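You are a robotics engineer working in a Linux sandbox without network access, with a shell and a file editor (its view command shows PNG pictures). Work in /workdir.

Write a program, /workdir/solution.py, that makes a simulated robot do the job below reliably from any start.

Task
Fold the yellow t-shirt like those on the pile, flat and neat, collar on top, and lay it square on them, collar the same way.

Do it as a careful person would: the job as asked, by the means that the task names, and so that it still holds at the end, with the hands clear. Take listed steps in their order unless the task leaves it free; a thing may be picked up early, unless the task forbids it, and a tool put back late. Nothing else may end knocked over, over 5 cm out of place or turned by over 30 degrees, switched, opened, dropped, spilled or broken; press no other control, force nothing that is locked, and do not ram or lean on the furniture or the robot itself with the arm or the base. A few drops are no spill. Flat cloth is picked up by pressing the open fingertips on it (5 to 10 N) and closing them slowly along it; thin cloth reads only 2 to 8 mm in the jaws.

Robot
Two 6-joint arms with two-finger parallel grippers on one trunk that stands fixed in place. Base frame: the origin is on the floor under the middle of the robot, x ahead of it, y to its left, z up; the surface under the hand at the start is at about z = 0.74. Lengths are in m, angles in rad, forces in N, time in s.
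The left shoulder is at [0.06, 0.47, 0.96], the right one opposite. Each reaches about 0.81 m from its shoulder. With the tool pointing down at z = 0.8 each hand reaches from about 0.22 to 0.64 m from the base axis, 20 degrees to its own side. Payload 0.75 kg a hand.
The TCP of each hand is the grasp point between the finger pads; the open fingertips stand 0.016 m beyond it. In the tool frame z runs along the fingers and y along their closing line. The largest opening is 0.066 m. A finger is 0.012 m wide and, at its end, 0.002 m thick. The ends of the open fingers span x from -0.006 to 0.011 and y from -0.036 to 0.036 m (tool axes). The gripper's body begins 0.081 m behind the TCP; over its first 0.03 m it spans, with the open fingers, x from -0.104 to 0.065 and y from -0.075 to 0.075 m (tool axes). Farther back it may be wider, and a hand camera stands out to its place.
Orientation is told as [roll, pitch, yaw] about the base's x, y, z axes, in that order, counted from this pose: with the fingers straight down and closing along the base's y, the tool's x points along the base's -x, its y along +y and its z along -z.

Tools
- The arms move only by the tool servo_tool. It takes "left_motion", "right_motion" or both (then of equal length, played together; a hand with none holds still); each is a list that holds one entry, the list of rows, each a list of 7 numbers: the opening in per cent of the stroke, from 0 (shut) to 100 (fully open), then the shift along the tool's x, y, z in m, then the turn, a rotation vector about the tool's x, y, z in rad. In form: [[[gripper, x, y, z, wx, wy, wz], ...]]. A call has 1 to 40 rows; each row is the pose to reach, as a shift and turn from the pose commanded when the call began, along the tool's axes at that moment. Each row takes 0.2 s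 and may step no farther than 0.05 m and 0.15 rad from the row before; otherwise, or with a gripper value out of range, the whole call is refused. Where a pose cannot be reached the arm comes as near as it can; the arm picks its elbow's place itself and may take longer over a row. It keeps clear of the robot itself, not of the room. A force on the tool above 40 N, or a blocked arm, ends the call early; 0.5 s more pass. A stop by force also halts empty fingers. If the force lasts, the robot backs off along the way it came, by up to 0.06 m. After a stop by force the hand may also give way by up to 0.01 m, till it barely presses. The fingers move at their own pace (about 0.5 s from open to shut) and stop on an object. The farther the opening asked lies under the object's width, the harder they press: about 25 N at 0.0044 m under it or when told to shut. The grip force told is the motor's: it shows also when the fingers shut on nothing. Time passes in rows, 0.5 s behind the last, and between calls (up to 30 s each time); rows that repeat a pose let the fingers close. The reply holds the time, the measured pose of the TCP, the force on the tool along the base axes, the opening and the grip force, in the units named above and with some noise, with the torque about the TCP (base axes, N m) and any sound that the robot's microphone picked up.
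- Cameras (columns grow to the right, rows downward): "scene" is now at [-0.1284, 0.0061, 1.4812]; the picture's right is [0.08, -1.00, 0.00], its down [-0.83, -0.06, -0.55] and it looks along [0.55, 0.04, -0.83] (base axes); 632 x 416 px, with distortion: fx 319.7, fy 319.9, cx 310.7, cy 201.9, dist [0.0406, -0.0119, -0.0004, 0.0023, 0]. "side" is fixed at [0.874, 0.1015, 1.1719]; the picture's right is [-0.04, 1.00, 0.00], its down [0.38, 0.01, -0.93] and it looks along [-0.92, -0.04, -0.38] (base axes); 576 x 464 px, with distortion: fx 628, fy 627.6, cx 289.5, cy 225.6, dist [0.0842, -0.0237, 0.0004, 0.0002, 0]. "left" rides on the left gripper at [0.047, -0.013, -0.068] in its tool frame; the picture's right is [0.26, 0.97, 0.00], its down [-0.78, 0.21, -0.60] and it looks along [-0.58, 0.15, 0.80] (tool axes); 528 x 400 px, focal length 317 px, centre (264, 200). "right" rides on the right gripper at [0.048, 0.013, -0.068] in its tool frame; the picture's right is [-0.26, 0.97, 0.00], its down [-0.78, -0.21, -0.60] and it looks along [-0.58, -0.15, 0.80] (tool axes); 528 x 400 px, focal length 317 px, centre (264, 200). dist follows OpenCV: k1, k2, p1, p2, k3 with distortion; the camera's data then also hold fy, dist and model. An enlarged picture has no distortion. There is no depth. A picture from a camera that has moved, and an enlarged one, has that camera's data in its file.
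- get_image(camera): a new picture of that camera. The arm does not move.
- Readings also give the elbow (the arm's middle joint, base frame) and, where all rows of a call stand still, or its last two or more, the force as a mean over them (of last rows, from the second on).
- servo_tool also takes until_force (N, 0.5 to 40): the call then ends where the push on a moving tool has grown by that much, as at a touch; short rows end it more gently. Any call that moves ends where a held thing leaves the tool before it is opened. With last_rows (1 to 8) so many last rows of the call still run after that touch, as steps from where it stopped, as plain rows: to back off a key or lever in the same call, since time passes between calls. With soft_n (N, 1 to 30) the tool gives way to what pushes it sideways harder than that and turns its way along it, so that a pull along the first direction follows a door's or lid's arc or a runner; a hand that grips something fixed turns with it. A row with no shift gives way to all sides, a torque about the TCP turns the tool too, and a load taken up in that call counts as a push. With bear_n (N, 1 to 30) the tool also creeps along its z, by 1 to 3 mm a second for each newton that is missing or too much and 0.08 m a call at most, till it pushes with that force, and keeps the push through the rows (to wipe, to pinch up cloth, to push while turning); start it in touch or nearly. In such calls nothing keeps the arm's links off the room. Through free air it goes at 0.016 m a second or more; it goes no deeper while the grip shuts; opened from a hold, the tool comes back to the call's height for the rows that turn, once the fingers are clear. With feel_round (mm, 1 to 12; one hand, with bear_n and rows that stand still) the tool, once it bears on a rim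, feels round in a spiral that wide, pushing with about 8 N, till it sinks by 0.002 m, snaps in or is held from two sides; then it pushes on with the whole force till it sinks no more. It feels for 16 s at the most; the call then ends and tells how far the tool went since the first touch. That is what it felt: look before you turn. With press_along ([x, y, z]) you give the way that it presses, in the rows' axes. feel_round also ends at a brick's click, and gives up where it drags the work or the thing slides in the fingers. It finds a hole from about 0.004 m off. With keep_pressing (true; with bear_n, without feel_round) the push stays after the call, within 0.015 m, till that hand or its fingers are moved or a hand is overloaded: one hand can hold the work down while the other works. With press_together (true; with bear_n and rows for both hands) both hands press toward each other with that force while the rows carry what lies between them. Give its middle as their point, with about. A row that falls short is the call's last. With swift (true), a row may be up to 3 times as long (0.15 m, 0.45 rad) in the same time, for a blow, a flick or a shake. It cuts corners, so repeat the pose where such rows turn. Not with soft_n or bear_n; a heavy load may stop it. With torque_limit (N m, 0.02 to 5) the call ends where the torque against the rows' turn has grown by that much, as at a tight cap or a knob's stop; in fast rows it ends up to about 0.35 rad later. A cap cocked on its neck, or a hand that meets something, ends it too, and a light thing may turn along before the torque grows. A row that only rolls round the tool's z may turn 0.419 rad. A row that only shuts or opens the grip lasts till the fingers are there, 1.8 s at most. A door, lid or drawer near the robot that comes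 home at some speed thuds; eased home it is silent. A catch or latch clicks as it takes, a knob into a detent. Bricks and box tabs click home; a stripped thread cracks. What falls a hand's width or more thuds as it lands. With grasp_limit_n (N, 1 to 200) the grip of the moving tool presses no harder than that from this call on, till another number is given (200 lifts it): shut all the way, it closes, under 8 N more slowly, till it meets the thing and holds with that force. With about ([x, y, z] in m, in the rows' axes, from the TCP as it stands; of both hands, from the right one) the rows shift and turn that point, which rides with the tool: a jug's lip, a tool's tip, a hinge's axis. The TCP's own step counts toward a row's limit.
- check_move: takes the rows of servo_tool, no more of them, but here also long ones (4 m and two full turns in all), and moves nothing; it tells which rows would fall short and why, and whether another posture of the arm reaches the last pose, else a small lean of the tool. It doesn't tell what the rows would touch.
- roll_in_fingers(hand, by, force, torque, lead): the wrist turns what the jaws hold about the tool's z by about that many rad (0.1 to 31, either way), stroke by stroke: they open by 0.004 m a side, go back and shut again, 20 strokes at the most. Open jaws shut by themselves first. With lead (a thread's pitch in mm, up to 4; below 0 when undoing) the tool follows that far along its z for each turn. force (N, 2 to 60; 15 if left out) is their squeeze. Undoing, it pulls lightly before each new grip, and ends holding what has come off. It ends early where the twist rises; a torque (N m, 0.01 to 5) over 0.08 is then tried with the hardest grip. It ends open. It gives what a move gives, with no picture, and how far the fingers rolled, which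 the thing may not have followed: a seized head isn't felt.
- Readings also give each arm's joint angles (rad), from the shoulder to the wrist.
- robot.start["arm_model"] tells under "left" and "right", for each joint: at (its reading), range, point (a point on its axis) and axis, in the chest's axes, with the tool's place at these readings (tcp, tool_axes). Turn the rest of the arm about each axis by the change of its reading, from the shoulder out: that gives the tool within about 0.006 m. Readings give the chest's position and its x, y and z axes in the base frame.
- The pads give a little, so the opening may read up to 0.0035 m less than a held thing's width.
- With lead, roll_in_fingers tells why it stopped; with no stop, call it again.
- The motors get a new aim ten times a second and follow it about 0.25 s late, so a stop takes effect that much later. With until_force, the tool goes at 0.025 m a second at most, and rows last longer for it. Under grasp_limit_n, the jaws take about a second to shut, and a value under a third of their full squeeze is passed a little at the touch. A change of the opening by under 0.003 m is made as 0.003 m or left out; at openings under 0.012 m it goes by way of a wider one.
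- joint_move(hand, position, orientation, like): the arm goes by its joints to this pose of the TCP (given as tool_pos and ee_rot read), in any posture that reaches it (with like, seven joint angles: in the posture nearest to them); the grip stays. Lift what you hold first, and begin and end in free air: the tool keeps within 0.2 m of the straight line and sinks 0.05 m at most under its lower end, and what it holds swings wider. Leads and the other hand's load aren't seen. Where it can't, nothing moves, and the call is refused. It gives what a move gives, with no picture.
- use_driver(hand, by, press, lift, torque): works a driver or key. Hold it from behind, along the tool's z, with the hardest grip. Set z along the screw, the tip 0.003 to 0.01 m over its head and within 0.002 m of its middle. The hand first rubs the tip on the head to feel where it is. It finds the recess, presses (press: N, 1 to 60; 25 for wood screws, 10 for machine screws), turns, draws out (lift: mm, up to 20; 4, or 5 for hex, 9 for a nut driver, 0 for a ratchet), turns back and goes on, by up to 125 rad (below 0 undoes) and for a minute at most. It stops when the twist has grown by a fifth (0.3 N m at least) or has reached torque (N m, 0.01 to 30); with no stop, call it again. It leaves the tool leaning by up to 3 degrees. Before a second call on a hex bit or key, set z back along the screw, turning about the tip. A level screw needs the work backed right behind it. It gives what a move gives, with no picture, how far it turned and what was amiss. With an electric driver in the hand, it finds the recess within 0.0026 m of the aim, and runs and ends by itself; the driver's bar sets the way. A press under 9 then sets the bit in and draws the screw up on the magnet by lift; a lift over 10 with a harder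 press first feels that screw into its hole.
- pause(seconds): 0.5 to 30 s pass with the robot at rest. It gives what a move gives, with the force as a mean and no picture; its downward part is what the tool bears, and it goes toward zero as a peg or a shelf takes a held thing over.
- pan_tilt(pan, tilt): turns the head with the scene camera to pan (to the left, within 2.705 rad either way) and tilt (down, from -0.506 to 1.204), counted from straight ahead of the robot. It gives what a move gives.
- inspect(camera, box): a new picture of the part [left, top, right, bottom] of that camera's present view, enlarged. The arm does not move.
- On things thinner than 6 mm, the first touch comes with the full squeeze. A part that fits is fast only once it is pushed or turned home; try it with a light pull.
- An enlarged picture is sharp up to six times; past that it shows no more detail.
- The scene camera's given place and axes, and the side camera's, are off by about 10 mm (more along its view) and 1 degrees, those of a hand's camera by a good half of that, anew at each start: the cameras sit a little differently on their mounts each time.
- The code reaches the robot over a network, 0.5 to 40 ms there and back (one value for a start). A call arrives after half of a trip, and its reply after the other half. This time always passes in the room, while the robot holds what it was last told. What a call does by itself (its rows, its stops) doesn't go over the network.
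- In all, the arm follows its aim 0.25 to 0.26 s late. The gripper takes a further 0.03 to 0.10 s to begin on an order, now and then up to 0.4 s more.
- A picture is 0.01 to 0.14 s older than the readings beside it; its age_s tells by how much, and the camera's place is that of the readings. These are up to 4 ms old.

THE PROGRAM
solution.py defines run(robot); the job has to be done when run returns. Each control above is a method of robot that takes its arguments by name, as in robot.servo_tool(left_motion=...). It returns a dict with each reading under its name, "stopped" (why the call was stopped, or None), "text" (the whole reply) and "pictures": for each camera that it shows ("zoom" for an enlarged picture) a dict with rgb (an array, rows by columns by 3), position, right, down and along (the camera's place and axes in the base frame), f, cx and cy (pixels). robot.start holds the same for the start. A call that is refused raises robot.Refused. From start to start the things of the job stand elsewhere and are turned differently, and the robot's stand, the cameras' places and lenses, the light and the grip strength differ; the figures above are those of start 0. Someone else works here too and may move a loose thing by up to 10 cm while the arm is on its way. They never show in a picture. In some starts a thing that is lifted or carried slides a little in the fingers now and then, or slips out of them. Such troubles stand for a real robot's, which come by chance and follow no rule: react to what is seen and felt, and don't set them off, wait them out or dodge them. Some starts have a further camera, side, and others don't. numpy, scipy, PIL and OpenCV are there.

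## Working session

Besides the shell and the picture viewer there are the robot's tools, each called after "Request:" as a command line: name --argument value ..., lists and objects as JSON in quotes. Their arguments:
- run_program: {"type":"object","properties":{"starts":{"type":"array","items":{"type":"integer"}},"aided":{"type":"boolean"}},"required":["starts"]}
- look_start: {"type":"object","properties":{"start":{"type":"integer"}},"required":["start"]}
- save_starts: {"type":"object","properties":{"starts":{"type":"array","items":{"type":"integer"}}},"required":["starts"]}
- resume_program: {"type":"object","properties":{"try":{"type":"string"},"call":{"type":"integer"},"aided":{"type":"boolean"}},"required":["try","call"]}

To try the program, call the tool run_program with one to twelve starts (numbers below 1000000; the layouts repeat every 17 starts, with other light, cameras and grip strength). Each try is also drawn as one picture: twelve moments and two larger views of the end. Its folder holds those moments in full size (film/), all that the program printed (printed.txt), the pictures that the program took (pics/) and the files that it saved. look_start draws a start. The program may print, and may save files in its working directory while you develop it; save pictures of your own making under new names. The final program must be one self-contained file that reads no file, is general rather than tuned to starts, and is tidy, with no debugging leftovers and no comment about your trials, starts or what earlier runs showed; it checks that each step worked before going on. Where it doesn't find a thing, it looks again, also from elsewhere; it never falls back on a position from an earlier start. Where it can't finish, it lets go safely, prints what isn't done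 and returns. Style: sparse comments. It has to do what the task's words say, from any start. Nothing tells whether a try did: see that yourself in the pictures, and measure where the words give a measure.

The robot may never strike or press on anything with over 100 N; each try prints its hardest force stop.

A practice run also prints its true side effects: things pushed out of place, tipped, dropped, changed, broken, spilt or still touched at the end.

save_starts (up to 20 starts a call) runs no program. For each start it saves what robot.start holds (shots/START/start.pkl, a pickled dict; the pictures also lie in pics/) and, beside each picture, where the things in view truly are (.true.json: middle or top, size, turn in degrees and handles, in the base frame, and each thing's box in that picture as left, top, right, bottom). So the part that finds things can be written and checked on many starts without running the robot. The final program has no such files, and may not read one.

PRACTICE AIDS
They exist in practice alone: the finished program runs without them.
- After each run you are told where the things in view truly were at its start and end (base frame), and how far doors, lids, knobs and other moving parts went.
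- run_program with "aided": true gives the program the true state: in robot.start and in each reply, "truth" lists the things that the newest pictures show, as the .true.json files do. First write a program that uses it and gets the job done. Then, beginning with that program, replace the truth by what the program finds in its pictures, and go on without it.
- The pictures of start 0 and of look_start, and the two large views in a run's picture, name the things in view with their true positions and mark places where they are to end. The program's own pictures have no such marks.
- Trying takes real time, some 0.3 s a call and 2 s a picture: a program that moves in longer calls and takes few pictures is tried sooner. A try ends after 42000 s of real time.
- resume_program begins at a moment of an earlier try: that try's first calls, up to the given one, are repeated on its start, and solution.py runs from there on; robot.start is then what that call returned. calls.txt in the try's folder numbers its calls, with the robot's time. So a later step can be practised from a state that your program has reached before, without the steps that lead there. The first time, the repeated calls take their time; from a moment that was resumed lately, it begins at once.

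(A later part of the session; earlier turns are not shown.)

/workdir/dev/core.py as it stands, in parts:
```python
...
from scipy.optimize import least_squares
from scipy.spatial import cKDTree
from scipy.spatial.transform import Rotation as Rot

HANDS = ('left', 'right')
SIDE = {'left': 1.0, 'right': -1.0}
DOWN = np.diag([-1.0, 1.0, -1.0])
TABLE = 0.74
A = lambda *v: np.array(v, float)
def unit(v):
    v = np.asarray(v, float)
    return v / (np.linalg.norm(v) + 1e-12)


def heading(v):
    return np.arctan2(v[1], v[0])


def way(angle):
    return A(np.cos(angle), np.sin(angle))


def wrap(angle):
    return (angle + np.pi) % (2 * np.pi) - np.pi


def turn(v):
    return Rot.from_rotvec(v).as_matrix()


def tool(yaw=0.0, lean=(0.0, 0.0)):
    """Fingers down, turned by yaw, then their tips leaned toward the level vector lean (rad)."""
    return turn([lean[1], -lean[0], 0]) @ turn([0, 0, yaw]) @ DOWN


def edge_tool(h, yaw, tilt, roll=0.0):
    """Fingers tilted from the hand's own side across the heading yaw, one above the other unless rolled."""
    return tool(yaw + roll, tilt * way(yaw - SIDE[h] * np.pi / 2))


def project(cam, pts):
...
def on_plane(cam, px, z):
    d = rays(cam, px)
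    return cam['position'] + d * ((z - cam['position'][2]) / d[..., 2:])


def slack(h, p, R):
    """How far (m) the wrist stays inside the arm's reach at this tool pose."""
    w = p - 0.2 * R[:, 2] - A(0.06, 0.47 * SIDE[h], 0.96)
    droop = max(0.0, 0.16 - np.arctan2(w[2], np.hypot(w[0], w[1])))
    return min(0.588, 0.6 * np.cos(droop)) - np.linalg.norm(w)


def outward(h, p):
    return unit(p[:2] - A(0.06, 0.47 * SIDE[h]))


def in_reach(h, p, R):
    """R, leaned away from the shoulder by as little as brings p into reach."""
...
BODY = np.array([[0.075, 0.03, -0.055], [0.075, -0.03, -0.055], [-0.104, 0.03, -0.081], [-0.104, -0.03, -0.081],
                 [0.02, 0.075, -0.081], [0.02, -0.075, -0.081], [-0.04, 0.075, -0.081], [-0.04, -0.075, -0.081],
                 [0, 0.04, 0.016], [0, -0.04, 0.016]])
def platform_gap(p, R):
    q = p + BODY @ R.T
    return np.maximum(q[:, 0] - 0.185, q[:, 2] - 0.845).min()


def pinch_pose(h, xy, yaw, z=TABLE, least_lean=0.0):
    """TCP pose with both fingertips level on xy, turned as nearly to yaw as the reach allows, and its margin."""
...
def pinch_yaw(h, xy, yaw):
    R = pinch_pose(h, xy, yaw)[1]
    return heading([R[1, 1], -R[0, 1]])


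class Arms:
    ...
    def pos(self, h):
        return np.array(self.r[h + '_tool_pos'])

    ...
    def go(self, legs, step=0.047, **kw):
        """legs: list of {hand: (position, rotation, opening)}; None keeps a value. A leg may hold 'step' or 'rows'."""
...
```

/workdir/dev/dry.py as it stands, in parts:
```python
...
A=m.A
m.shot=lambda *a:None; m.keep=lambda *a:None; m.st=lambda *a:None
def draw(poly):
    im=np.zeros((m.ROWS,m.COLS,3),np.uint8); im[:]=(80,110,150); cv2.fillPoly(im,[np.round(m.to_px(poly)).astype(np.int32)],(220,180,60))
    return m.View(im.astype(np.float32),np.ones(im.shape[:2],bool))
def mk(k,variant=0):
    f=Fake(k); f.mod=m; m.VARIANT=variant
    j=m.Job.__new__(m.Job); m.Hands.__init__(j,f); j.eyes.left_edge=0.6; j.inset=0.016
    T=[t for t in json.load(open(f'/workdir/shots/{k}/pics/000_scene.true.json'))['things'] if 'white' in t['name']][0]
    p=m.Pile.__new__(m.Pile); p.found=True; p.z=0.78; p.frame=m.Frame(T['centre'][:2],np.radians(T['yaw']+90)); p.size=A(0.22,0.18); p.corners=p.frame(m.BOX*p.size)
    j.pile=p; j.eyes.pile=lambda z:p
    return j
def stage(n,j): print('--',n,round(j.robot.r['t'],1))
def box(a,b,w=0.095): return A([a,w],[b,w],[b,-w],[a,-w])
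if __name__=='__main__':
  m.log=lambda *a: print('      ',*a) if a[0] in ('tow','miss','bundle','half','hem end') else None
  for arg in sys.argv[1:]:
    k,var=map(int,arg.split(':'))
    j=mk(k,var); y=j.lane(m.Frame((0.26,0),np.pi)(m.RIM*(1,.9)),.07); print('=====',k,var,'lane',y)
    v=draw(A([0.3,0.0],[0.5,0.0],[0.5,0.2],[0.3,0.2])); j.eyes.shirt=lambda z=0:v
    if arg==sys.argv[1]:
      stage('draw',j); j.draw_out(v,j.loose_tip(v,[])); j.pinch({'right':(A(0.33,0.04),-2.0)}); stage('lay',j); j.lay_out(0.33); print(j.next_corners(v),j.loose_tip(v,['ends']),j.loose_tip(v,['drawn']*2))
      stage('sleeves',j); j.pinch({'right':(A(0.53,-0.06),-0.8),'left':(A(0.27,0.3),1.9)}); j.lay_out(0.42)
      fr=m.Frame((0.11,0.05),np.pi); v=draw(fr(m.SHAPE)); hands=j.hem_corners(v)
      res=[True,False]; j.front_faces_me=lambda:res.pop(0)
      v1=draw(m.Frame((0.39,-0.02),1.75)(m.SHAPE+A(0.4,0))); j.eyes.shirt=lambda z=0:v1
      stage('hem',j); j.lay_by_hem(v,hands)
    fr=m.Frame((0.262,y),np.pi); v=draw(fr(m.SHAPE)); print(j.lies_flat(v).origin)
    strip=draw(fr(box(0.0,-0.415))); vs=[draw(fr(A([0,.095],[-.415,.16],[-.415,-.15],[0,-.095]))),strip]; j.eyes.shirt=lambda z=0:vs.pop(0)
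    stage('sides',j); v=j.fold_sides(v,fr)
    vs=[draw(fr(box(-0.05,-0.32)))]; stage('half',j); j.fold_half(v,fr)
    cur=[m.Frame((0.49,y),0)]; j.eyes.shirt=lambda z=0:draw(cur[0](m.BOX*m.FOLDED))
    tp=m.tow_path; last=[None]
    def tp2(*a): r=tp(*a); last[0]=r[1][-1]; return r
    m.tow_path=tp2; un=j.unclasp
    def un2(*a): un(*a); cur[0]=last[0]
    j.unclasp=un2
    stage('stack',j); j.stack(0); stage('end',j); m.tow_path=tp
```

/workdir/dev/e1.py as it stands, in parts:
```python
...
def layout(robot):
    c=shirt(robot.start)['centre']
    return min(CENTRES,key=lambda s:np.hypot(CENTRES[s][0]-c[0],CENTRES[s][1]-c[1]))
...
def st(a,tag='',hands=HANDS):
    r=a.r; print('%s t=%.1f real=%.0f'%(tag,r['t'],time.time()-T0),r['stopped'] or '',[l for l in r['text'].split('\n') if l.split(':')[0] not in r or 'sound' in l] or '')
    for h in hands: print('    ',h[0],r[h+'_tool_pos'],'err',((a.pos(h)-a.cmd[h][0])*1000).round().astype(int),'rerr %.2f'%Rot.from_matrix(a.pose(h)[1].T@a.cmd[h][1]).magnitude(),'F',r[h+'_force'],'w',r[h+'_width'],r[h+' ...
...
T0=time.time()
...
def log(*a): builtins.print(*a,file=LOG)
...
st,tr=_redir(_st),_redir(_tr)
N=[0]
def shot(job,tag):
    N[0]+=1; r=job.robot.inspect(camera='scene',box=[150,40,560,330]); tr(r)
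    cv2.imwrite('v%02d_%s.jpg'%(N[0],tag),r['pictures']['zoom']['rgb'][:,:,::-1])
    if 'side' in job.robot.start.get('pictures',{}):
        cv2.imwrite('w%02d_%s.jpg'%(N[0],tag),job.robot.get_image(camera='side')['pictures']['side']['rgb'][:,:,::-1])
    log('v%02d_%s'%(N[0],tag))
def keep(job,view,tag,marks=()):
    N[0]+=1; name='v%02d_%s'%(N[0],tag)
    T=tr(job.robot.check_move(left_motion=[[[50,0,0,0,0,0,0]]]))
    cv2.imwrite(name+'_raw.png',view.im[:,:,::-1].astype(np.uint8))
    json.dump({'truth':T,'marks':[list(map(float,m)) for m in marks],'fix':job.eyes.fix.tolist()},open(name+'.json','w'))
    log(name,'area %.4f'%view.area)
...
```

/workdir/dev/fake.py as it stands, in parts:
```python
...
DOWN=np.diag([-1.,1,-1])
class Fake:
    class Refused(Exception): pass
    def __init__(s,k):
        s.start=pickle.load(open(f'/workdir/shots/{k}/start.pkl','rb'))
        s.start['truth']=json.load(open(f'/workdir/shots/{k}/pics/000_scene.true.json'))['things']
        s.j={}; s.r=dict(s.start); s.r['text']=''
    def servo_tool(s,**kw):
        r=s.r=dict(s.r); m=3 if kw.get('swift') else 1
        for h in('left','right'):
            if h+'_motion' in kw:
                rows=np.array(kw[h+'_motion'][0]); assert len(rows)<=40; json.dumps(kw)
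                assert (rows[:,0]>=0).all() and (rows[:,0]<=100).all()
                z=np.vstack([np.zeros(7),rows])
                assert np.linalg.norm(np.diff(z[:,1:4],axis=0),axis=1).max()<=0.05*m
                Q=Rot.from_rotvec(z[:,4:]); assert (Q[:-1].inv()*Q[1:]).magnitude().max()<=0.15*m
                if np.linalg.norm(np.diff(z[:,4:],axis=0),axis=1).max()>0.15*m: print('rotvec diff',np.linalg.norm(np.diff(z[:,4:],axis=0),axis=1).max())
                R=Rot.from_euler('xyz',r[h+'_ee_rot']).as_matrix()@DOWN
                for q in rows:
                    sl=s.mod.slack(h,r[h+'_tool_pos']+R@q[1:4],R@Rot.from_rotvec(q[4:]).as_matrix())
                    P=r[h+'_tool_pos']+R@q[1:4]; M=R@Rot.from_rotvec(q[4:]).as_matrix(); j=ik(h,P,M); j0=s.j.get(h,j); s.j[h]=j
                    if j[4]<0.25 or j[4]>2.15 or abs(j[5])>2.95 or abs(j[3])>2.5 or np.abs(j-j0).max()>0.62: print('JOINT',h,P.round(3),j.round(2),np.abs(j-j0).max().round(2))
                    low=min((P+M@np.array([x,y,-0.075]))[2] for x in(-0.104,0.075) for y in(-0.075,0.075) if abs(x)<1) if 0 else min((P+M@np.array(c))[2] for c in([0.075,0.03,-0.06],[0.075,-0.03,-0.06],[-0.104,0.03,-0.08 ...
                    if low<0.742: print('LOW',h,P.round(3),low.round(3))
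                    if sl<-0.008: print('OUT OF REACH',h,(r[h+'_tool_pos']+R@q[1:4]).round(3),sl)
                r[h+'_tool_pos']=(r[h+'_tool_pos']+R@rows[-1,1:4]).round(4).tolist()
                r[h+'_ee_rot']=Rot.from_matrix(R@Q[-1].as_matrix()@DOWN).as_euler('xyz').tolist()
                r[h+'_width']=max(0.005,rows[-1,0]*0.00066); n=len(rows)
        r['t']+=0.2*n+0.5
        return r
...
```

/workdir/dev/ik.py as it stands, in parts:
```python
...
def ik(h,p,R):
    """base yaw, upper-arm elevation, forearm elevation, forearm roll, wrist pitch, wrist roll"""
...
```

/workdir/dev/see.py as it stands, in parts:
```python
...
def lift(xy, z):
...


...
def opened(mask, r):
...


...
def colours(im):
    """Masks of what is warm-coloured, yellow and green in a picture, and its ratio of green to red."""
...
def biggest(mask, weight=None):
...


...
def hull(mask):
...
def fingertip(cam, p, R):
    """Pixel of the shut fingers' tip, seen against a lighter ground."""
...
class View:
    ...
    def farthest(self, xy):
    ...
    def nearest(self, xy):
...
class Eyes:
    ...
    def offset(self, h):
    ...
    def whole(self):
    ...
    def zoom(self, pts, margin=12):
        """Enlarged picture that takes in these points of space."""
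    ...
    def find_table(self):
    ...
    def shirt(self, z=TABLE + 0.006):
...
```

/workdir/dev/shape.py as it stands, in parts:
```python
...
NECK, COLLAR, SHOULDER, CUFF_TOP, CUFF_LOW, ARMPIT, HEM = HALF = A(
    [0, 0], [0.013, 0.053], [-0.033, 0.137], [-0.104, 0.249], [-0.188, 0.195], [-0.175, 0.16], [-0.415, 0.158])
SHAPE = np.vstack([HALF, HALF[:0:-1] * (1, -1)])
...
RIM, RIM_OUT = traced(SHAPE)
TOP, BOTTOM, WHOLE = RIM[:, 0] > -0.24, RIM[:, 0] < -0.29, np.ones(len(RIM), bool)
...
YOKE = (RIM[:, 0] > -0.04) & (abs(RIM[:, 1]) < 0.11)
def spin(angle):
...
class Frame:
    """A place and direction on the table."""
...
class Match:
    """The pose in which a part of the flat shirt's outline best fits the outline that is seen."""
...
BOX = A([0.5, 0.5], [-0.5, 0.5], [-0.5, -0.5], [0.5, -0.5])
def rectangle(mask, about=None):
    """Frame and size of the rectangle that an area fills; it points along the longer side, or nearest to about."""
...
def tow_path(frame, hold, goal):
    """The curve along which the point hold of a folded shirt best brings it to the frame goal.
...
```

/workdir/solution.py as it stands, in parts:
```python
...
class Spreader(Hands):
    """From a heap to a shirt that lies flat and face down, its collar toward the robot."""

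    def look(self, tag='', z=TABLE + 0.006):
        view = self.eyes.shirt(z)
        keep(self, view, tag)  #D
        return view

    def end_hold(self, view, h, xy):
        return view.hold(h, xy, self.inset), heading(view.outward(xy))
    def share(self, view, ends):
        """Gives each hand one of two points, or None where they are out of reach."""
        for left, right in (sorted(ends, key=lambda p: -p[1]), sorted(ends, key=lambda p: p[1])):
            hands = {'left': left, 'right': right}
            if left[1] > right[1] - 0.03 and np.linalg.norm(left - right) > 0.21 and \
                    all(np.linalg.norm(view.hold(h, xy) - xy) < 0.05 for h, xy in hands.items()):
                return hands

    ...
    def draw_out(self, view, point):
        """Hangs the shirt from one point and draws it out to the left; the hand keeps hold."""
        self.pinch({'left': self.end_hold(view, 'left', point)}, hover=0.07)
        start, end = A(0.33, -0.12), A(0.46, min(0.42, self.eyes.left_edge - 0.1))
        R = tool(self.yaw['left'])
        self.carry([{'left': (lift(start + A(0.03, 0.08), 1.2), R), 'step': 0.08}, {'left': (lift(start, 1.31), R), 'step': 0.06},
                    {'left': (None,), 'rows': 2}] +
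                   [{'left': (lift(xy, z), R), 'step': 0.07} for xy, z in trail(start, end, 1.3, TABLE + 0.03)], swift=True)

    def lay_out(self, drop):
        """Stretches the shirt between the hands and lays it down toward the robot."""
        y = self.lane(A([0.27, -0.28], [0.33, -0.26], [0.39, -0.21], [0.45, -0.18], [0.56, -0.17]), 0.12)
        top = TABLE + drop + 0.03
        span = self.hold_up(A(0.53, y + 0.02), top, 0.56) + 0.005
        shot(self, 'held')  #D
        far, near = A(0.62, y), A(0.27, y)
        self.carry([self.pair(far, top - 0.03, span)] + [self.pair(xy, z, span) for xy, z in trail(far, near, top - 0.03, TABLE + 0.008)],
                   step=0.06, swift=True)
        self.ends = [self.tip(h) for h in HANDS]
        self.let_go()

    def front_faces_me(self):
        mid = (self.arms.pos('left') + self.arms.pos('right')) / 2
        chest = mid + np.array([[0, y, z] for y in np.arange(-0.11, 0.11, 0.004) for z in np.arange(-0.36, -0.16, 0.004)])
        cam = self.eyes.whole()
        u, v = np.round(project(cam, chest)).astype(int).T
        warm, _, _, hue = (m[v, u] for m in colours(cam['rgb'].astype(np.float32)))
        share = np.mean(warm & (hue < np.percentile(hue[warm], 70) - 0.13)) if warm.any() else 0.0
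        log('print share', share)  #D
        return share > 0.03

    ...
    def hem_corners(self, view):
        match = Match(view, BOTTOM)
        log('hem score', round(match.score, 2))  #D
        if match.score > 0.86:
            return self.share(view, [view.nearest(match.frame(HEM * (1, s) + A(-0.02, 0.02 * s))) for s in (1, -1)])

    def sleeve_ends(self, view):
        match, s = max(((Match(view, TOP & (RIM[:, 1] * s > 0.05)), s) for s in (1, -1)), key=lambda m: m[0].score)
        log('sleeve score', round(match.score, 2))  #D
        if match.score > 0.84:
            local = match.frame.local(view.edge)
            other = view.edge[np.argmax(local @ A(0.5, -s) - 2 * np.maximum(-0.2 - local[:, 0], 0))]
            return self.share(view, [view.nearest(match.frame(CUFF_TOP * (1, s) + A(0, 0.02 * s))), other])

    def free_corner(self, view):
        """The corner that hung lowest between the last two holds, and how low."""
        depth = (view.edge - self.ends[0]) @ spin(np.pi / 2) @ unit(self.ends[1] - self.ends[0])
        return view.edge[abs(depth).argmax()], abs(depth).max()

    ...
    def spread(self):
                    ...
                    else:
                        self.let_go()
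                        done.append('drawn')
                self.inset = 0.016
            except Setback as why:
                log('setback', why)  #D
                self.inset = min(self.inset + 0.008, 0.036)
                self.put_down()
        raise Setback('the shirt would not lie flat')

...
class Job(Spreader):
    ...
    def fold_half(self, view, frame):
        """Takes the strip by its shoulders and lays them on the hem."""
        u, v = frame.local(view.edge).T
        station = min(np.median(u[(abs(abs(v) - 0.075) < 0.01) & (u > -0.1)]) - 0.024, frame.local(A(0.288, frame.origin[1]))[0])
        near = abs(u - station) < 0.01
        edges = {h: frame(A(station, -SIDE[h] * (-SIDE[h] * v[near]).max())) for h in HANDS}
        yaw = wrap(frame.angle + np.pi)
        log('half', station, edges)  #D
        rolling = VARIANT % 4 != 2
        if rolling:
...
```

View /workdir/dev/s.png

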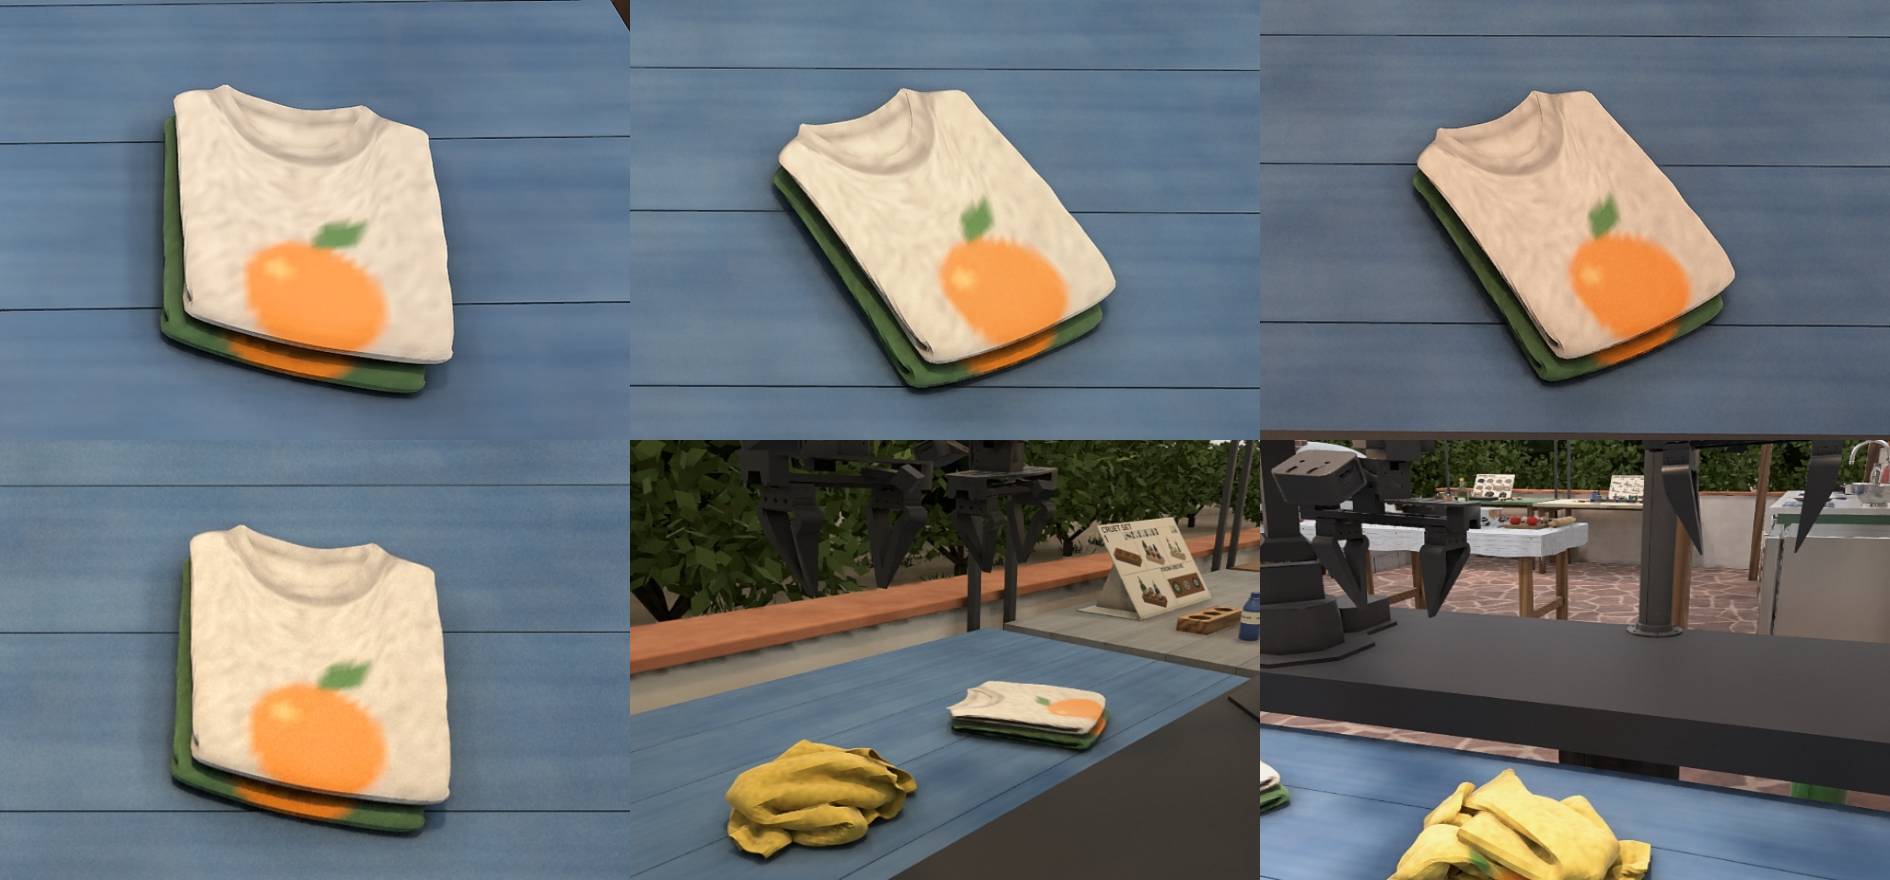

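```bash
cd /workdir/dev; cat > act.py <<'E'


UP = A(0, 0, 1)
PARK = {'left': A(0.29, 0.42, 1.08), 'right': A(0.29, -0.5, 1.08)}
STROKE = 0.00066


class Setback(Exception):
    """A step has not worked."""


def low_pose(h, xy, z, R):
    """Pose with the fingertips at xy and z, or as little higher as keeps the gripper clear."""
    for rise in np.arange(0, 0.1, 0.003):
        p = lift(xy, z + rise) - 0.016 * in_reach(h, lift(xy, z + rise + 0.012), R)[:, 2]
        lean = in_reach(h, p, R)
        if (p + BODY[:8] @ lean.T)[:, 2].min() > TABLE + 0.012 and platform_gap(p, lean) > -0.008:
            break
    return p, lean


def give(h, p):
    """How far the arm yields to an upward force, in m per N."""
    return np.linalg.norm(p[:2] - A(0.06, 0.47 * SIDE[h])) ** 2 / 160


def nearest_yaw(h, xy, yaw):
    """Of the two yaws that close along the same line, the one that twists the wrist less."""
    home = heading(outward(h, xy))
    return home + (yaw - home + np.pi / 2) % np.pi - np.pi / 2


class Hands:
    """Picking up, carrying and laying down cloth."""

    def __init__(self, robot):
        self.robot = robot
        self.arms = Arms(robot)
        self.yaw = {h: 0.0 for h in HANDS}
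        self.held = ()
        self.park(0)
        self.eyes = Eyes(robot)

    def park(self, opening=None, hands=HANDS):
        a = self.arms
        for step in (0.12, 0.06, 0.03):
            rise = {}
            for h in hands:
                p, R = a.cmd[h]
                rise[h] = (lift(p[:2] - np.clip(0.04 - slack(h, p, R), 0, 0.04) * outward(h, p), max(p[2], 0.87)),)
            if a.go([{**rise, 'step': step / 2}, {h: (PARK[h], tool(), opening) for h in hands}], step=step, swift=True):
                return
            st(a, 'PARK STOP')  #D

    def calibrate(self):
        a, eyes, seen = self.arms, self.eyes, []
        for x, y in ((0.3, 0.36), (0.58, 0.4), (0.57, 0.2), (0.33, 0.1)):
            a.go({h: (A(x, SIDE[h] * y - (0.1 if h == 'right' else 0), 0.875), tool(), 0) for h in HANDS}, step=0.08, swift=True)
            a.go({h: (a.cmd[h][0] - 0.015 * UP,) for h in HANDS})
            for h in HANDS:
                p, R = a.pose(h)
                cam = eyes.zoom([p + A(0, 0.1, -0.05), p + A(0, -0.1, -0.05), p + 0.12 * UP])
                px, tip = fingertip(cam, p, R), p + R @ A(0.003, 0, 0.016)
                if px is not None and np.linalg.norm(on_plane(cam, px, tip[2]) - tip) < 0.06:
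                    seen.append((h, cam, tip, px))
        misfit = eyes.calibrate(seen)
        log('calibration', (misfit * 1000).round(1), (eyes.fix * 1000).round())  #D
        self.park(60)
        eyes.find_table()

    def tip(self, h):
        p, R = self.arms.pose(h)
        return (p + 0.016 * R[:, 2])[:2] + self.eyes.offset(h)

    def lag(self, h):
        return (self.arms.pos(h) - self.arms.cmd[h][0]).clip(-0.02, 0.02)

    def empty(self, h):
        return self.arms.r[h + '_width'] < 0.0006

    def place(self, h, xy, z, R=None):
        return low_pose(h, xy - self.eyes.offset(h), z, tool(self.yaw[h]) if R is None else R)

    def carry(self, legs, **kw):
        a = self.arms
        if not a.go(legs, **kw):
            st(a, 'STOP')  #D
            raise Setback('a move was stopped')
        if any(self.empty(h) for h in self.held):
            st(a, 'LOST')  #D
            raise Setback('the cloth slipped')

    def touch_down(self, poses, opening, force=10.5, hover=0.04, again=False):
        """Brings the open hands down on poses (hand -> (position, rotation)); gives the positions that press with the force."""
        a = self.arms
        above = [] if again else [{h: (p + (hover + 0.07) * UP, R, opening / STROKE) for h, (p, R) in poses.items()}]
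        self.carry(above + [{**{h: (p + hover * UP, R, opening / STROKE) for h, (p, R) in poses.items()}, 'step': 0.04}], step=0.1, swift=True)
        aim = {h: p - self.lag(h) * (1, 1, 0) - (force - 6) * give(h, p) * UP for h, (p, R) in poses.items()}
        for _ in range(4):
            self.carry({h: (aim[h],) for h in poses}, step=0.025)
            st(a, 'down', poses)  #D
            short = {h: force - a.r[h + '_force'][2] for h in poses}
            aim = {h: aim[h] - np.clip(short[h] * give(h, aim[h]), -0.008, 0.012) * UP for h in poses}
            if max(short.values()) < 3.5:
                break
        return aim

    def pinch(self, holds, toward, opening=0.036, hover=0.04, rise=0.04, lean=0.0):
        """holds: hand -> (point, yaw). Presses the open fingertips on the cloth there and shuts them.

        A hand that comes up empty tries again a little nearer to the point toward."""
        a = self.arms
        for attempt in range(3):
            poses = {h: pinch_pose(h, xy - self.eyes.offset(h), yaw, TABLE, lean)[:2] for h, (xy, yaw) in holds.items()}
            for h, (p, R) in poses.items():
                home = heading(outward(h, p))
                self.yaw[h] = home + wrap(heading([R[1, 1], -R[0, 1]]) - home)
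            aim = self.touch_down(poses, opening, 10.5 + 1.5 * attempt, hover, attempt > 0)
            top = {h: lift(aim[h], a.pos(h)[2] + rise + 0.01) for h in poses}
            a.go([{h: (aim[h],) for h in poses}] + [{h: (aim[h] + 0.0012 * k * UP, None, 0) for h in poses} for k in (-1, 0, -1, 0, 1)] +
                 [{h: (top[h],) for h in poses}])
            st(a, 'shut', poses)  #D
            self.held = tuple(h for h in HANDS if (h in self.held or h in poses) and not self.empty(h))
            holds = {h: (xy + 0.007 * unit(toward - xy), yaw) for h, (xy, yaw) in holds.items() if self.empty(h)}
            if not holds:
                return
        raise Setback('the fingers came up empty')

    def nip(self, holds, opening, tilt, thick):
        """holds: hand -> (point on an edge, level direction into the cloth, height of the ground).

        One finger pins the cloth while the other sweeps the edge, with all its layers, up against it."""
        a, poses, across = self.arms, {}, {}
        for h, (xy, inward, z) in holds.items():
            self.yaw[h] = nearest_yaw(h, xy, heading(inward) + np.pi / 2)
            foot = lift(xy - self.eyes.offset(h) - 0.009 * inward, z)
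            R = in_reach(h, foot + lift(0.6 * opening * inward, 0.02), tool(self.yaw[h], tilt * inward))
            across[h] = R[:, 1] * np.sign(R[:2, 1] @ inward)
            poses[h] = foot + (opening / 2 + 0.002) * across[h] - 0.016 * R[:, 2], R
        aim = self.touch_down(poses, opening, 8.5, 0.045)
        legs = [{h: (aim[h],) for h in poses}]
        for width in np.linspace(opening, 0, 7)[1:]:
            rise = max(0.0, thick - width)
            legs.append({h: (aim[h] + (opening - width) / 2 * across[h] * (1, 1, -1) + rise * (across[h][2] + 0.5) * UP, None, width / STROKE)
                         for h in poses})
        legs += [{h: (legs[-1][h][0] + z * UP,) for h in poses} for z in (0.0015, 0.003, 0.03)]
        self.held = tuple(poses)
        self.carry(legs)
        st(a, 'nipped', poses)  #D
        for h in poses: hand_shot(self, h, 'nip')  #D

    def unclasp(self, opening=0.04):
        """Opens the upper fingers and draws the lower ones out from under the cloth."""
        a, hands = self.arms, self.held
        self.held = ()
        wide, clear = {}, {}
        for h in hands:
            p, R = a.cmd[h]
            wide[h] = (p + 0.35 * opening * R[:, 1] * np.sign(R[2, 1]), None, opening / STROKE)
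            clear[h] = (wide[h][0] - 0.05 * lift(unit(R[:2, 2]), 0) + 0.008 * UP,)
        a.go([{**wide, 'rows': 3}, {**clear, 'rows': 3}, {h: (clear[h][0] + 0.04 * UP,) for h in hands}])
        self.park(60)

    def let_go(self, opening=60, away=None, hands=None):
        a = self.arms
        hands = hands or self.held or HANDS
        self.held = tuple(h for h in self.held if h not in hands)
        a.go([{h: (None, None, opening) for h in hands},
              {h: (a.cmd[h][0] + lift((away or {}).get(h, A(0, 0)), 0.04),) for h in hands}])
        self.park(60, hands if self.held else HANDS)

    def set_down(self, goals):
        """Brings the fingertips to goals (hand -> (point, height, rotation)), making up for the arms' lag."""
        self.carry({h: self.place(h, xy - 0.7 * self.lag(h)[:2].clip(-0.012, 0.012), z - 0.004, R) for h, (xy, z, R) in goals.items()}, step=0.02)
        for h, (xy, z, R) in goals.items(): log('   set down', h, 'off', ((self.tip(h) - xy) * 1000).round(), 'z', self.arms.pos(h)[2])  #D

    def pair(self, mid, z, span, turned=0.0):
        across = way(turned + np.pi / 2)
        legs = {}
        for h in HANDS:
            xy = mid + SIDE[h] * span / 2 * across
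            out = outward(h, xy)
            R = tool(heading(out) + np.clip(self.yaw[h] + turned - heading(out), -2.0, 2.0), max(0.0, 2.5 * (z - 1.0)) * out)
            legs[h] = self.place(h, xy, z, R) if z < 0.83 else (lift(xy, z) - 0.016 * R[:, 2], R)
        return legs

    def hold_up(self, mid, z, limit):
        """Lifts what both hands hold and draws it taut between them; gives the span."""
        line = self.tip('left') - self.tip('right')
        span = np.linalg.norm(line)
        for h in HANDS:
            self.yaw[h] -= wrap(heading(line) - np.pi / 2)
        self.carry(self.pair(mid, z, span), step=0.07, swift=True)
        while True:
            got = np.linalg.norm(self.tip('left') - self.eyes.offset('left') - self.tip('right') + self.eyes.offset('right'))
            log('   span %.3f got %.3f' % (span, got))  #D
            if span - got > 0.018 or span >= limit - 0.008:
                return got
            span = min(span + 0.035, limit)
            self.carry(self.pair(mid, z, span))


def trail(start, end, top, bottom):
    """Way down for the hand of a hanging cloth, so that the cloth lies out taut from start toward end."""
    return [(start + s * (end - start), bottom + h * (top - bottom)) for s, h in ((0.34, 0.72), (0.66, 0.42), (0.89, 0.16), (1.0, 0.0))]
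E
cat > job.py <<'E'


FOLDED = A(0.229, 0.189)


class Spreader(Hands):
    """From a heap to a shirt that lies flat and face down, its collar toward the robot."""

    def look(self, tag='', z=TABLE + 0.006):
        view = self.eyes.shirt(z)
        keep(self, view, tag)  #D
        return view

    def take_ends(self, view, ends, hover=0.04):
        self.pinch({h: (view.hold(h, xy, 0.016), heading(view.outward(xy))) for h, xy in ends.items()}, view.centre, hover=hover)

    def share(self, view, ends):
        """Gives each hand one of two points, or None where they are out of reach."""
        for left, right in (sorted(ends, key=lambda p: -p[1]), sorted(ends, key=lambda p: p[1])):
            hands = {'left': left, 'right': right}
            if left[1] > right[1] - 0.03 and np.linalg.norm(left - right) > 0.21 and \
                    all(np.linalg.norm(view.hold(h, xy) - xy) < 0.05 for h, xy in hands.items()):
                return hands

    def draw_out(self, view, point):
        """Hangs the shirt from one point and draws it out to the left; the hand keeps hold."""
        self.take_ends(view, {'left': point}, 0.07)
        start, end = A(0.33, -0.12), A(0.46, min(0.42, self.eyes.left_edge - 0.1))
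        R = tool(self.yaw['left'])
        self.carry([{'left': (lift(start + A(0.03, 0.08), 1.2), R), 'step': 0.08}, {'left': (lift(start, 1.31), R), 'step': 0.06},
                    {'left': (None,), 'rows': 2}] +
                   [{'left': (lift(xy, z), R), 'step': 0.07} for xy, z in trail(start, end, 1.3, TABLE + 0.03)], swift=True)

    def lay_out(self, drop):
        """Stretches the shirt between the hands and lays it down toward the robot."""
        outline = A([0.27, -0.28], [0.33, -0.26], [0.39, -0.21], [0.45, -0.18], [0.56, -0.17])
        y = next((y for y in np.arange(0.0, 0.1, 0.005) if self.pile.gap(outline + A(0, y)).min() > 0.015), 0.1)
        top = TABLE + drop + 0.03
        span = self.hold_up(A(0.53, y + 0.02), top, 0.56) + 0.005
        far, near = A(0.62, y), A(0.27, y)
        self.carry([self.pair(far, top - 0.03, span)] + [self.pair(xy, z, span) for xy, z in trail(far, near, top - 0.03, TABLE + 0.008)],
                   step=0.06, swift=True)
        self.ends = [self.tip(h) for h in HANDS]
        self.let_go()

    def front_faces_me(self):
        mid = (self.arms.pos('left') + self.arms.pos('right')) / 2
        chest = mid + np.array([[0, y, z] for y in np.arange(-0.11, 0.11, 0.004) for z in np.arange(-0.36, -0.16, 0.004)])
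        cam = self.eyes.whole()
        u, v = np.round(project(cam, chest)).astype(int).T
        warm, _, _, hue = (m[v, u] for m in colours(cam['rgb'].astype(np.float32)))
        share = np.mean(warm & (hue < np.percentile(hue[warm], 70) - 0.13)) if warm.any() else 0.0
        log('print share', share)  #D
        return share > 0.03

    def lane(self):
        """Start and end of the line along which the shirt is laid, slanted as far as keeps it off the pile."""
        for s in np.arange(0, 1.01, 0.05):
            near, far = A(0.205, 0.15 * s), A(0.655, 0.035 * s)
            if self.pile.gap(Frame(far - 0.405 * unit(far - near), heading(near - far))(RIM * (1, 0.9))).min() > 0.012:
                break
        return near, far

    def lay_by_hem(self, view, corners, may_turn=True):
        """Hangs the shirt by its hem corners and lays it face down, hem away, still held; turns it round first if need be."""
        along = heading(corners['left'] - corners['right'])
        holds = {}
        for h, xy in corners.items():
            yaw = pinch_yaw(h, view.hold(h, xy), along)
            holds[h] = view.hold(h, xy, 0.012, yaw, 0.015), yaw
        self.pinch(holds, view.centre, opening=0.03)
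        near, far = self.lane()
        top = TABLE + 0.44
        span = self.hold_up(A(0.45, near[1] / 2 + 0.02), top, 0.3) + 0.004
        if may_turn and self.front_faces_me():
            start, end = A(0.45, 0.2), A(0.39, -0.02)
            legs = [self.pair(start, top, span, 0.5)]
            legs += [self.pair(xy, z, span - 0.01, t) for (xy, z), t in zip(trail(start, end, top - 0.12, TABLE + 0.015), (1.0, 1.45, 1.7, 1.75))]
            self.carry(legs, step=0.06, swift=True)
            spots = {'left': self.tip('right'), 'right': self.tip('left')}
            self.let_go()
            view = self.look('turned')
            out = unit(spots['left'] - spots['right'])
            corners = {h: view.nearest(spots[h] + 0.04 * SIDE[h] * out + 0.03 * spin(-np.pi / 2) @ out) for h in HANDS}
            return self.lay_by_hem(view, corners, False)
        slant = heading(far - near)
        self.carry([self.pair(near, top, span, slant), {**self.pair(near, top - 0.012, span, slant), 'rows': 2}] +
                   [self.pair(xy, z, span, slant) for xy, z in trail(near, far, top - 0.012, TABLE + 0.008)], step=0.055, swift=True)
        self.yaw = {h: self.yaw[h] + slant for h in HANDS}
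        st(self.arms, 'laid')  #D

    def hem_corners(self, view):
        match = Match(view, BOTTOM)
        log('hem score', round(match.score, 2))  #D
        if match.score > 0.86:
            return self.share(view, [view.nearest(match.frame(HEM * (1, s) + A(-0.02, 0.02 * s))) for s in (1, -1)])

    def sleeve_ends(self, view):
        match, s = max(((Match(view, TOP & (RIM[:, 1] * s > 0.05)), s) for s in (1, -1)), key=lambda m: m[0].score)
        log('sleeve score', round(match.score, 2))  #D
        if match.score > 0.84:
            local = match.frame.local(view.edge)
            other = view.edge[np.argmax(local @ A(0.5, -s) - 2 * np.maximum(-0.2 - local[:, 0], 0))]
            return self.share(view, [view.nearest(match.frame(CUFF_TOP * (1, s) + A(0, 0.02 * s))), other])

    def free_corner(self, view):
        """The corner that hung lowest between the last two holds, and how low."""
        depth = (view.edge - self.ends[0]) @ spin(np.pi / 2) @ unit(self.ends[1] - self.ends[0])
        return view.edge[abs(depth).argmax()], abs(depth).max()

    def next_corners(self, view):
        corner, depth = self.free_corner(view)
        ends = [view.nearest(p + 0.04 * unit(p - q)) for p, q in (self.ends, self.ends[::-1])]
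        ends.sort(key=lambda p: abs(np.linalg.norm(p - corner) - 0.3))
        if depth > 0.16:
            return self.share(view, [corner, ends[0]]) or self.share(view, [corner, ends[1]])

    def loose_tip(self, view, done):
        tips = [t for t in view.tips() if np.linalg.norm(view.hold('left', t[1]) - t[1]) < 0.04] or [(0, view.centre, A(0, 0))]
        if done[-1:] in (['ends'], ['pair']):
            corner = self.free_corner(view)[0]
            return min(tips, key=lambda t: np.linalg.norm(t[1] - corner))[1]
        if done[-1:] == ['drawn']:
            tips = sorted(tips, key=lambda t: -np.linalg.norm(t[1] - A(0.46, 0.42)))
            return tips[min(len(tips) - 1, int(done[-2:] == ['drawn'] * 2 and len(done) % 2 == 0))][1]
        return max(tips, key=lambda t: t[0] - 0.06 * t[2] @ outward('left', t[1]))[1]

    def lies_flat(self, view):
        match = Match(view, RIM[:, 0] > -0.35)
        collar = match.fit[YOKE].mean()
        log('flat score', round(match.score, 2), 'yoke', round(collar, 2), match.frame.origin.round(3), round(np.degrees(match.frame.angle)))  #D
        if match.score > 0.5 and collar > 0.7 and abs(match.frame.angle) > 2.7 and view.print.sum() < 100:
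            return match.frame

    def spread(self):
        """Gives the flat shirt's frame; the hands still hold its hem corners."""
        done = []
        for _ in range(24):
            view = self.look('state')
            log(done)  #D
            if time.time() - T0 > 4000: break  #D
            hem = done[-3:] != ['hem'] * 3 and self.hem_corners(view)
            pair = done[-2:] != ['pair'] * 2 and (self.sleeve_ends(view) or done[-1:] == ['ends'] and self.next_corners(view))
            try:
                if hem:
                    self.lay_by_hem(view, hem)
                    frame = self.lies_flat(self.look('laid'))
                    if frame:
                        return frame
                    self.let_go(50)
                    done.append('hem')
                elif pair:
                    self.take_ends(view, pair)
                    self.lay_out(0.42)
                    done.append('pair')
                else:
                    self.draw_out(view, self.loose_tip(view, done))
                    view = self.look('drawn')
                    end = view.farthest(self.tip('left'))
                    length = np.linalg.norm(end - self.tip('left'))
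                    log('length', length)  #D
                    if length > 0.385 and np.linalg.norm(view.hold('right', end) - end) < 0.04:
                        self.take_ends(view, {'right': end})
                        self.lay_out(0.33)
                        done.append('ends')
                    else:
                        self.let_go()
                        done.append('drawn')
            except Setback as why:
                log('setback', why)  #D
                self.put_down()
        raise Setback('the shirt would not lie flat')

    def put_down(self):
        a = self.arms
        holding = [h for h in self.held if not self.empty(h) and a.cmd[h][0][2] > 0.87]
        if holding:
            a.go({h: self.place(h, A(0.38, 0.1 + 0.17 * SIDE[h]), TABLE + 0.06, tool()) for h in holding}, step=0.07, swift=True)
        self.let_go()


def reach_out(view, frame, h, lo, hi):
    """How far the cloth reaches toward the hand's side between two stations along the shirt."""
    u, v = frame.local(view.edge).T
    return (-SIDE[h] * v)[(u > lo) & (u < hi)].max(initial=0)


class Job(Spreader):
    def __init__(self, robot):
        super().__init__(robot)
        self.calibrate()
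        self.pile = self.eyes.pile(0.78)
        log('pile', self.pile.frame.origin, np.degrees(self.pile.frame.angle), self.pile.size)  #D

    def profile(self, view, frame):  #D
        for h in HANDS: log('   profile', h, [int(1000 * reach_out(view, frame, h, k - 0.025, k + 0.025)) for k in np.arange(-0.025, -0.42, -0.05)])  #D

    def arch(self, h, goal):
        start = self.tip(h)
        height = 0.25 * np.linalg.norm(goal - start) + 0.016
        self.carry([{h: self.place(h, start + t * (goal - start), TABLE + 0.02 + up * height)}
                    for t, up in ((0.2, 0.75), (0.5, 1.0), (0.8, 0.7), (1.0, 0.2))], step=0.035)

    def turn_in_hem(self, frame):
        for h in HANDS:
            goal = frame(A(frame.local(self.tip(h))[0] + 0.003, -SIDE[h] * V('hem')))
            self.arch(h, goal)
            self.set_down({h: (goal, TABLE + 0.012, None)})
            self.let_go(40, None, (h,))

    def fold_flap(self, view, frame, h, watch):
        """Takes what sticks out farthest on the hand's side and folds it in."""
        s, half = -SIDE[h], FOLDED[1] / 2
        u, v = (frame.local(view.edge) * (1, s)).T
        outer = (v > v.max() - 0.3 * (v.max() - half)) & (abs(u - u[v.argmax()]) < 0.08)
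        want = frame(A(u[outer].mean(), s * v[outer].max()))
        yaw = pinch_yaw(h, view.hold(h, want), frame.angle + (np.pi / 2 if V('sleeve') else 0))
        xy = view.hold(h, want, 0.01, yaw, 0.015)
        self.pinch({h: (xy, yaw)}, frame(A(frame.local(xy)[0], 0)), opening=0.03, rise=0.01)
        u, v = frame.local(self.tip(h)) * (1, s)
        to = min(2 * half - v + (0.06 if watch else 0.03), half - 0.02)
        self.arch(h, frame(A(u, s * to)))
        if watch:
            edge = reach_out(self.look('flap'), frame, h, -0.11, -0.05)
            log('   flap from', round(u, 3), round(v, 3), 'at', frame.local(self.tip(h)).round(3), 'edge', round(edge, 3))  #D
            to = s * frame.local(self.tip(h))[1] - np.clip(1.8 * (edge - half), -0.005, 0.06)
        self.set_down({h: (frame(A(u, s * to)), TABLE + 0.014, None)})
        self.let_go(45, {h: frame(A(0, -0.015 * s)) - frame.origin})

    def fold_sides(self, frame):
        self.turn_in_hem(frame)
        view = self.look('sides')
        self.profile(view, frame)  #D
        for h in HANDS * 2:
            if reach_out(view, frame, h, -0.5, 0.1) > FOLDED[1] / 2 + 0.025:
                try:
                    self.fold_flap(view, frame, h, reach_out(view, frame, h, -0.2, 0.1) > 0.17)
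                except Setback as why:
                    log('setback', why)  #D
                    self.let_go()
                view = self.look('sides')
                self.profile(view, frame)  #D
        return view

    def fold_half(self, view, frame):
        """Takes the strip by its shoulders and lays them on the hem."""
        u, v = frame.local(view.edge).T
        back, yaw = -way(frame.angle), wrap(frame.angle + np.pi)
        rolling = V('half') > 0
        if rolling:
            station = min(np.median(u[(abs(abs(v) - 0.08) < 0.008) & (u > -0.1)]) - 0.028, frame.local(A(0.275, frame.origin[1]))[0])
            inward = {h: way(yaw - SIDE[h] * np.pi / 2) for h in HANDS}
            edges = {h: frame(A(station, -SIDE[h] * reach_out(view, frame, h, station - 0.01, station + 0.01))) for h in HANDS}
            tilt, thick = NIPS[V('half') - 1]
            for h in HANDS if tilt < 0.5 else ():
                self.nip({h: (edges[h], inward[h], TABLE)}, 0.036, tilt, thick * 0.6)
                self.carry({h: self.place(h, self.tip(h) - 0.012 * inward[h], TABLE + 0.025, edge_tool(h, yaw, 0.9))}, swift=True)
            if tilt >= 0.5:
                self.nip({h: (edges[h], inward[h], TABLE) for h in HANDS}, 0.042, tilt, thick * 0.6)
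            self.held = HANDS
            starts = {h: edges[h] + 0.016 * inward[h] for h in HANDS}
            margin = 0.013 - station

            def grip(h, t):
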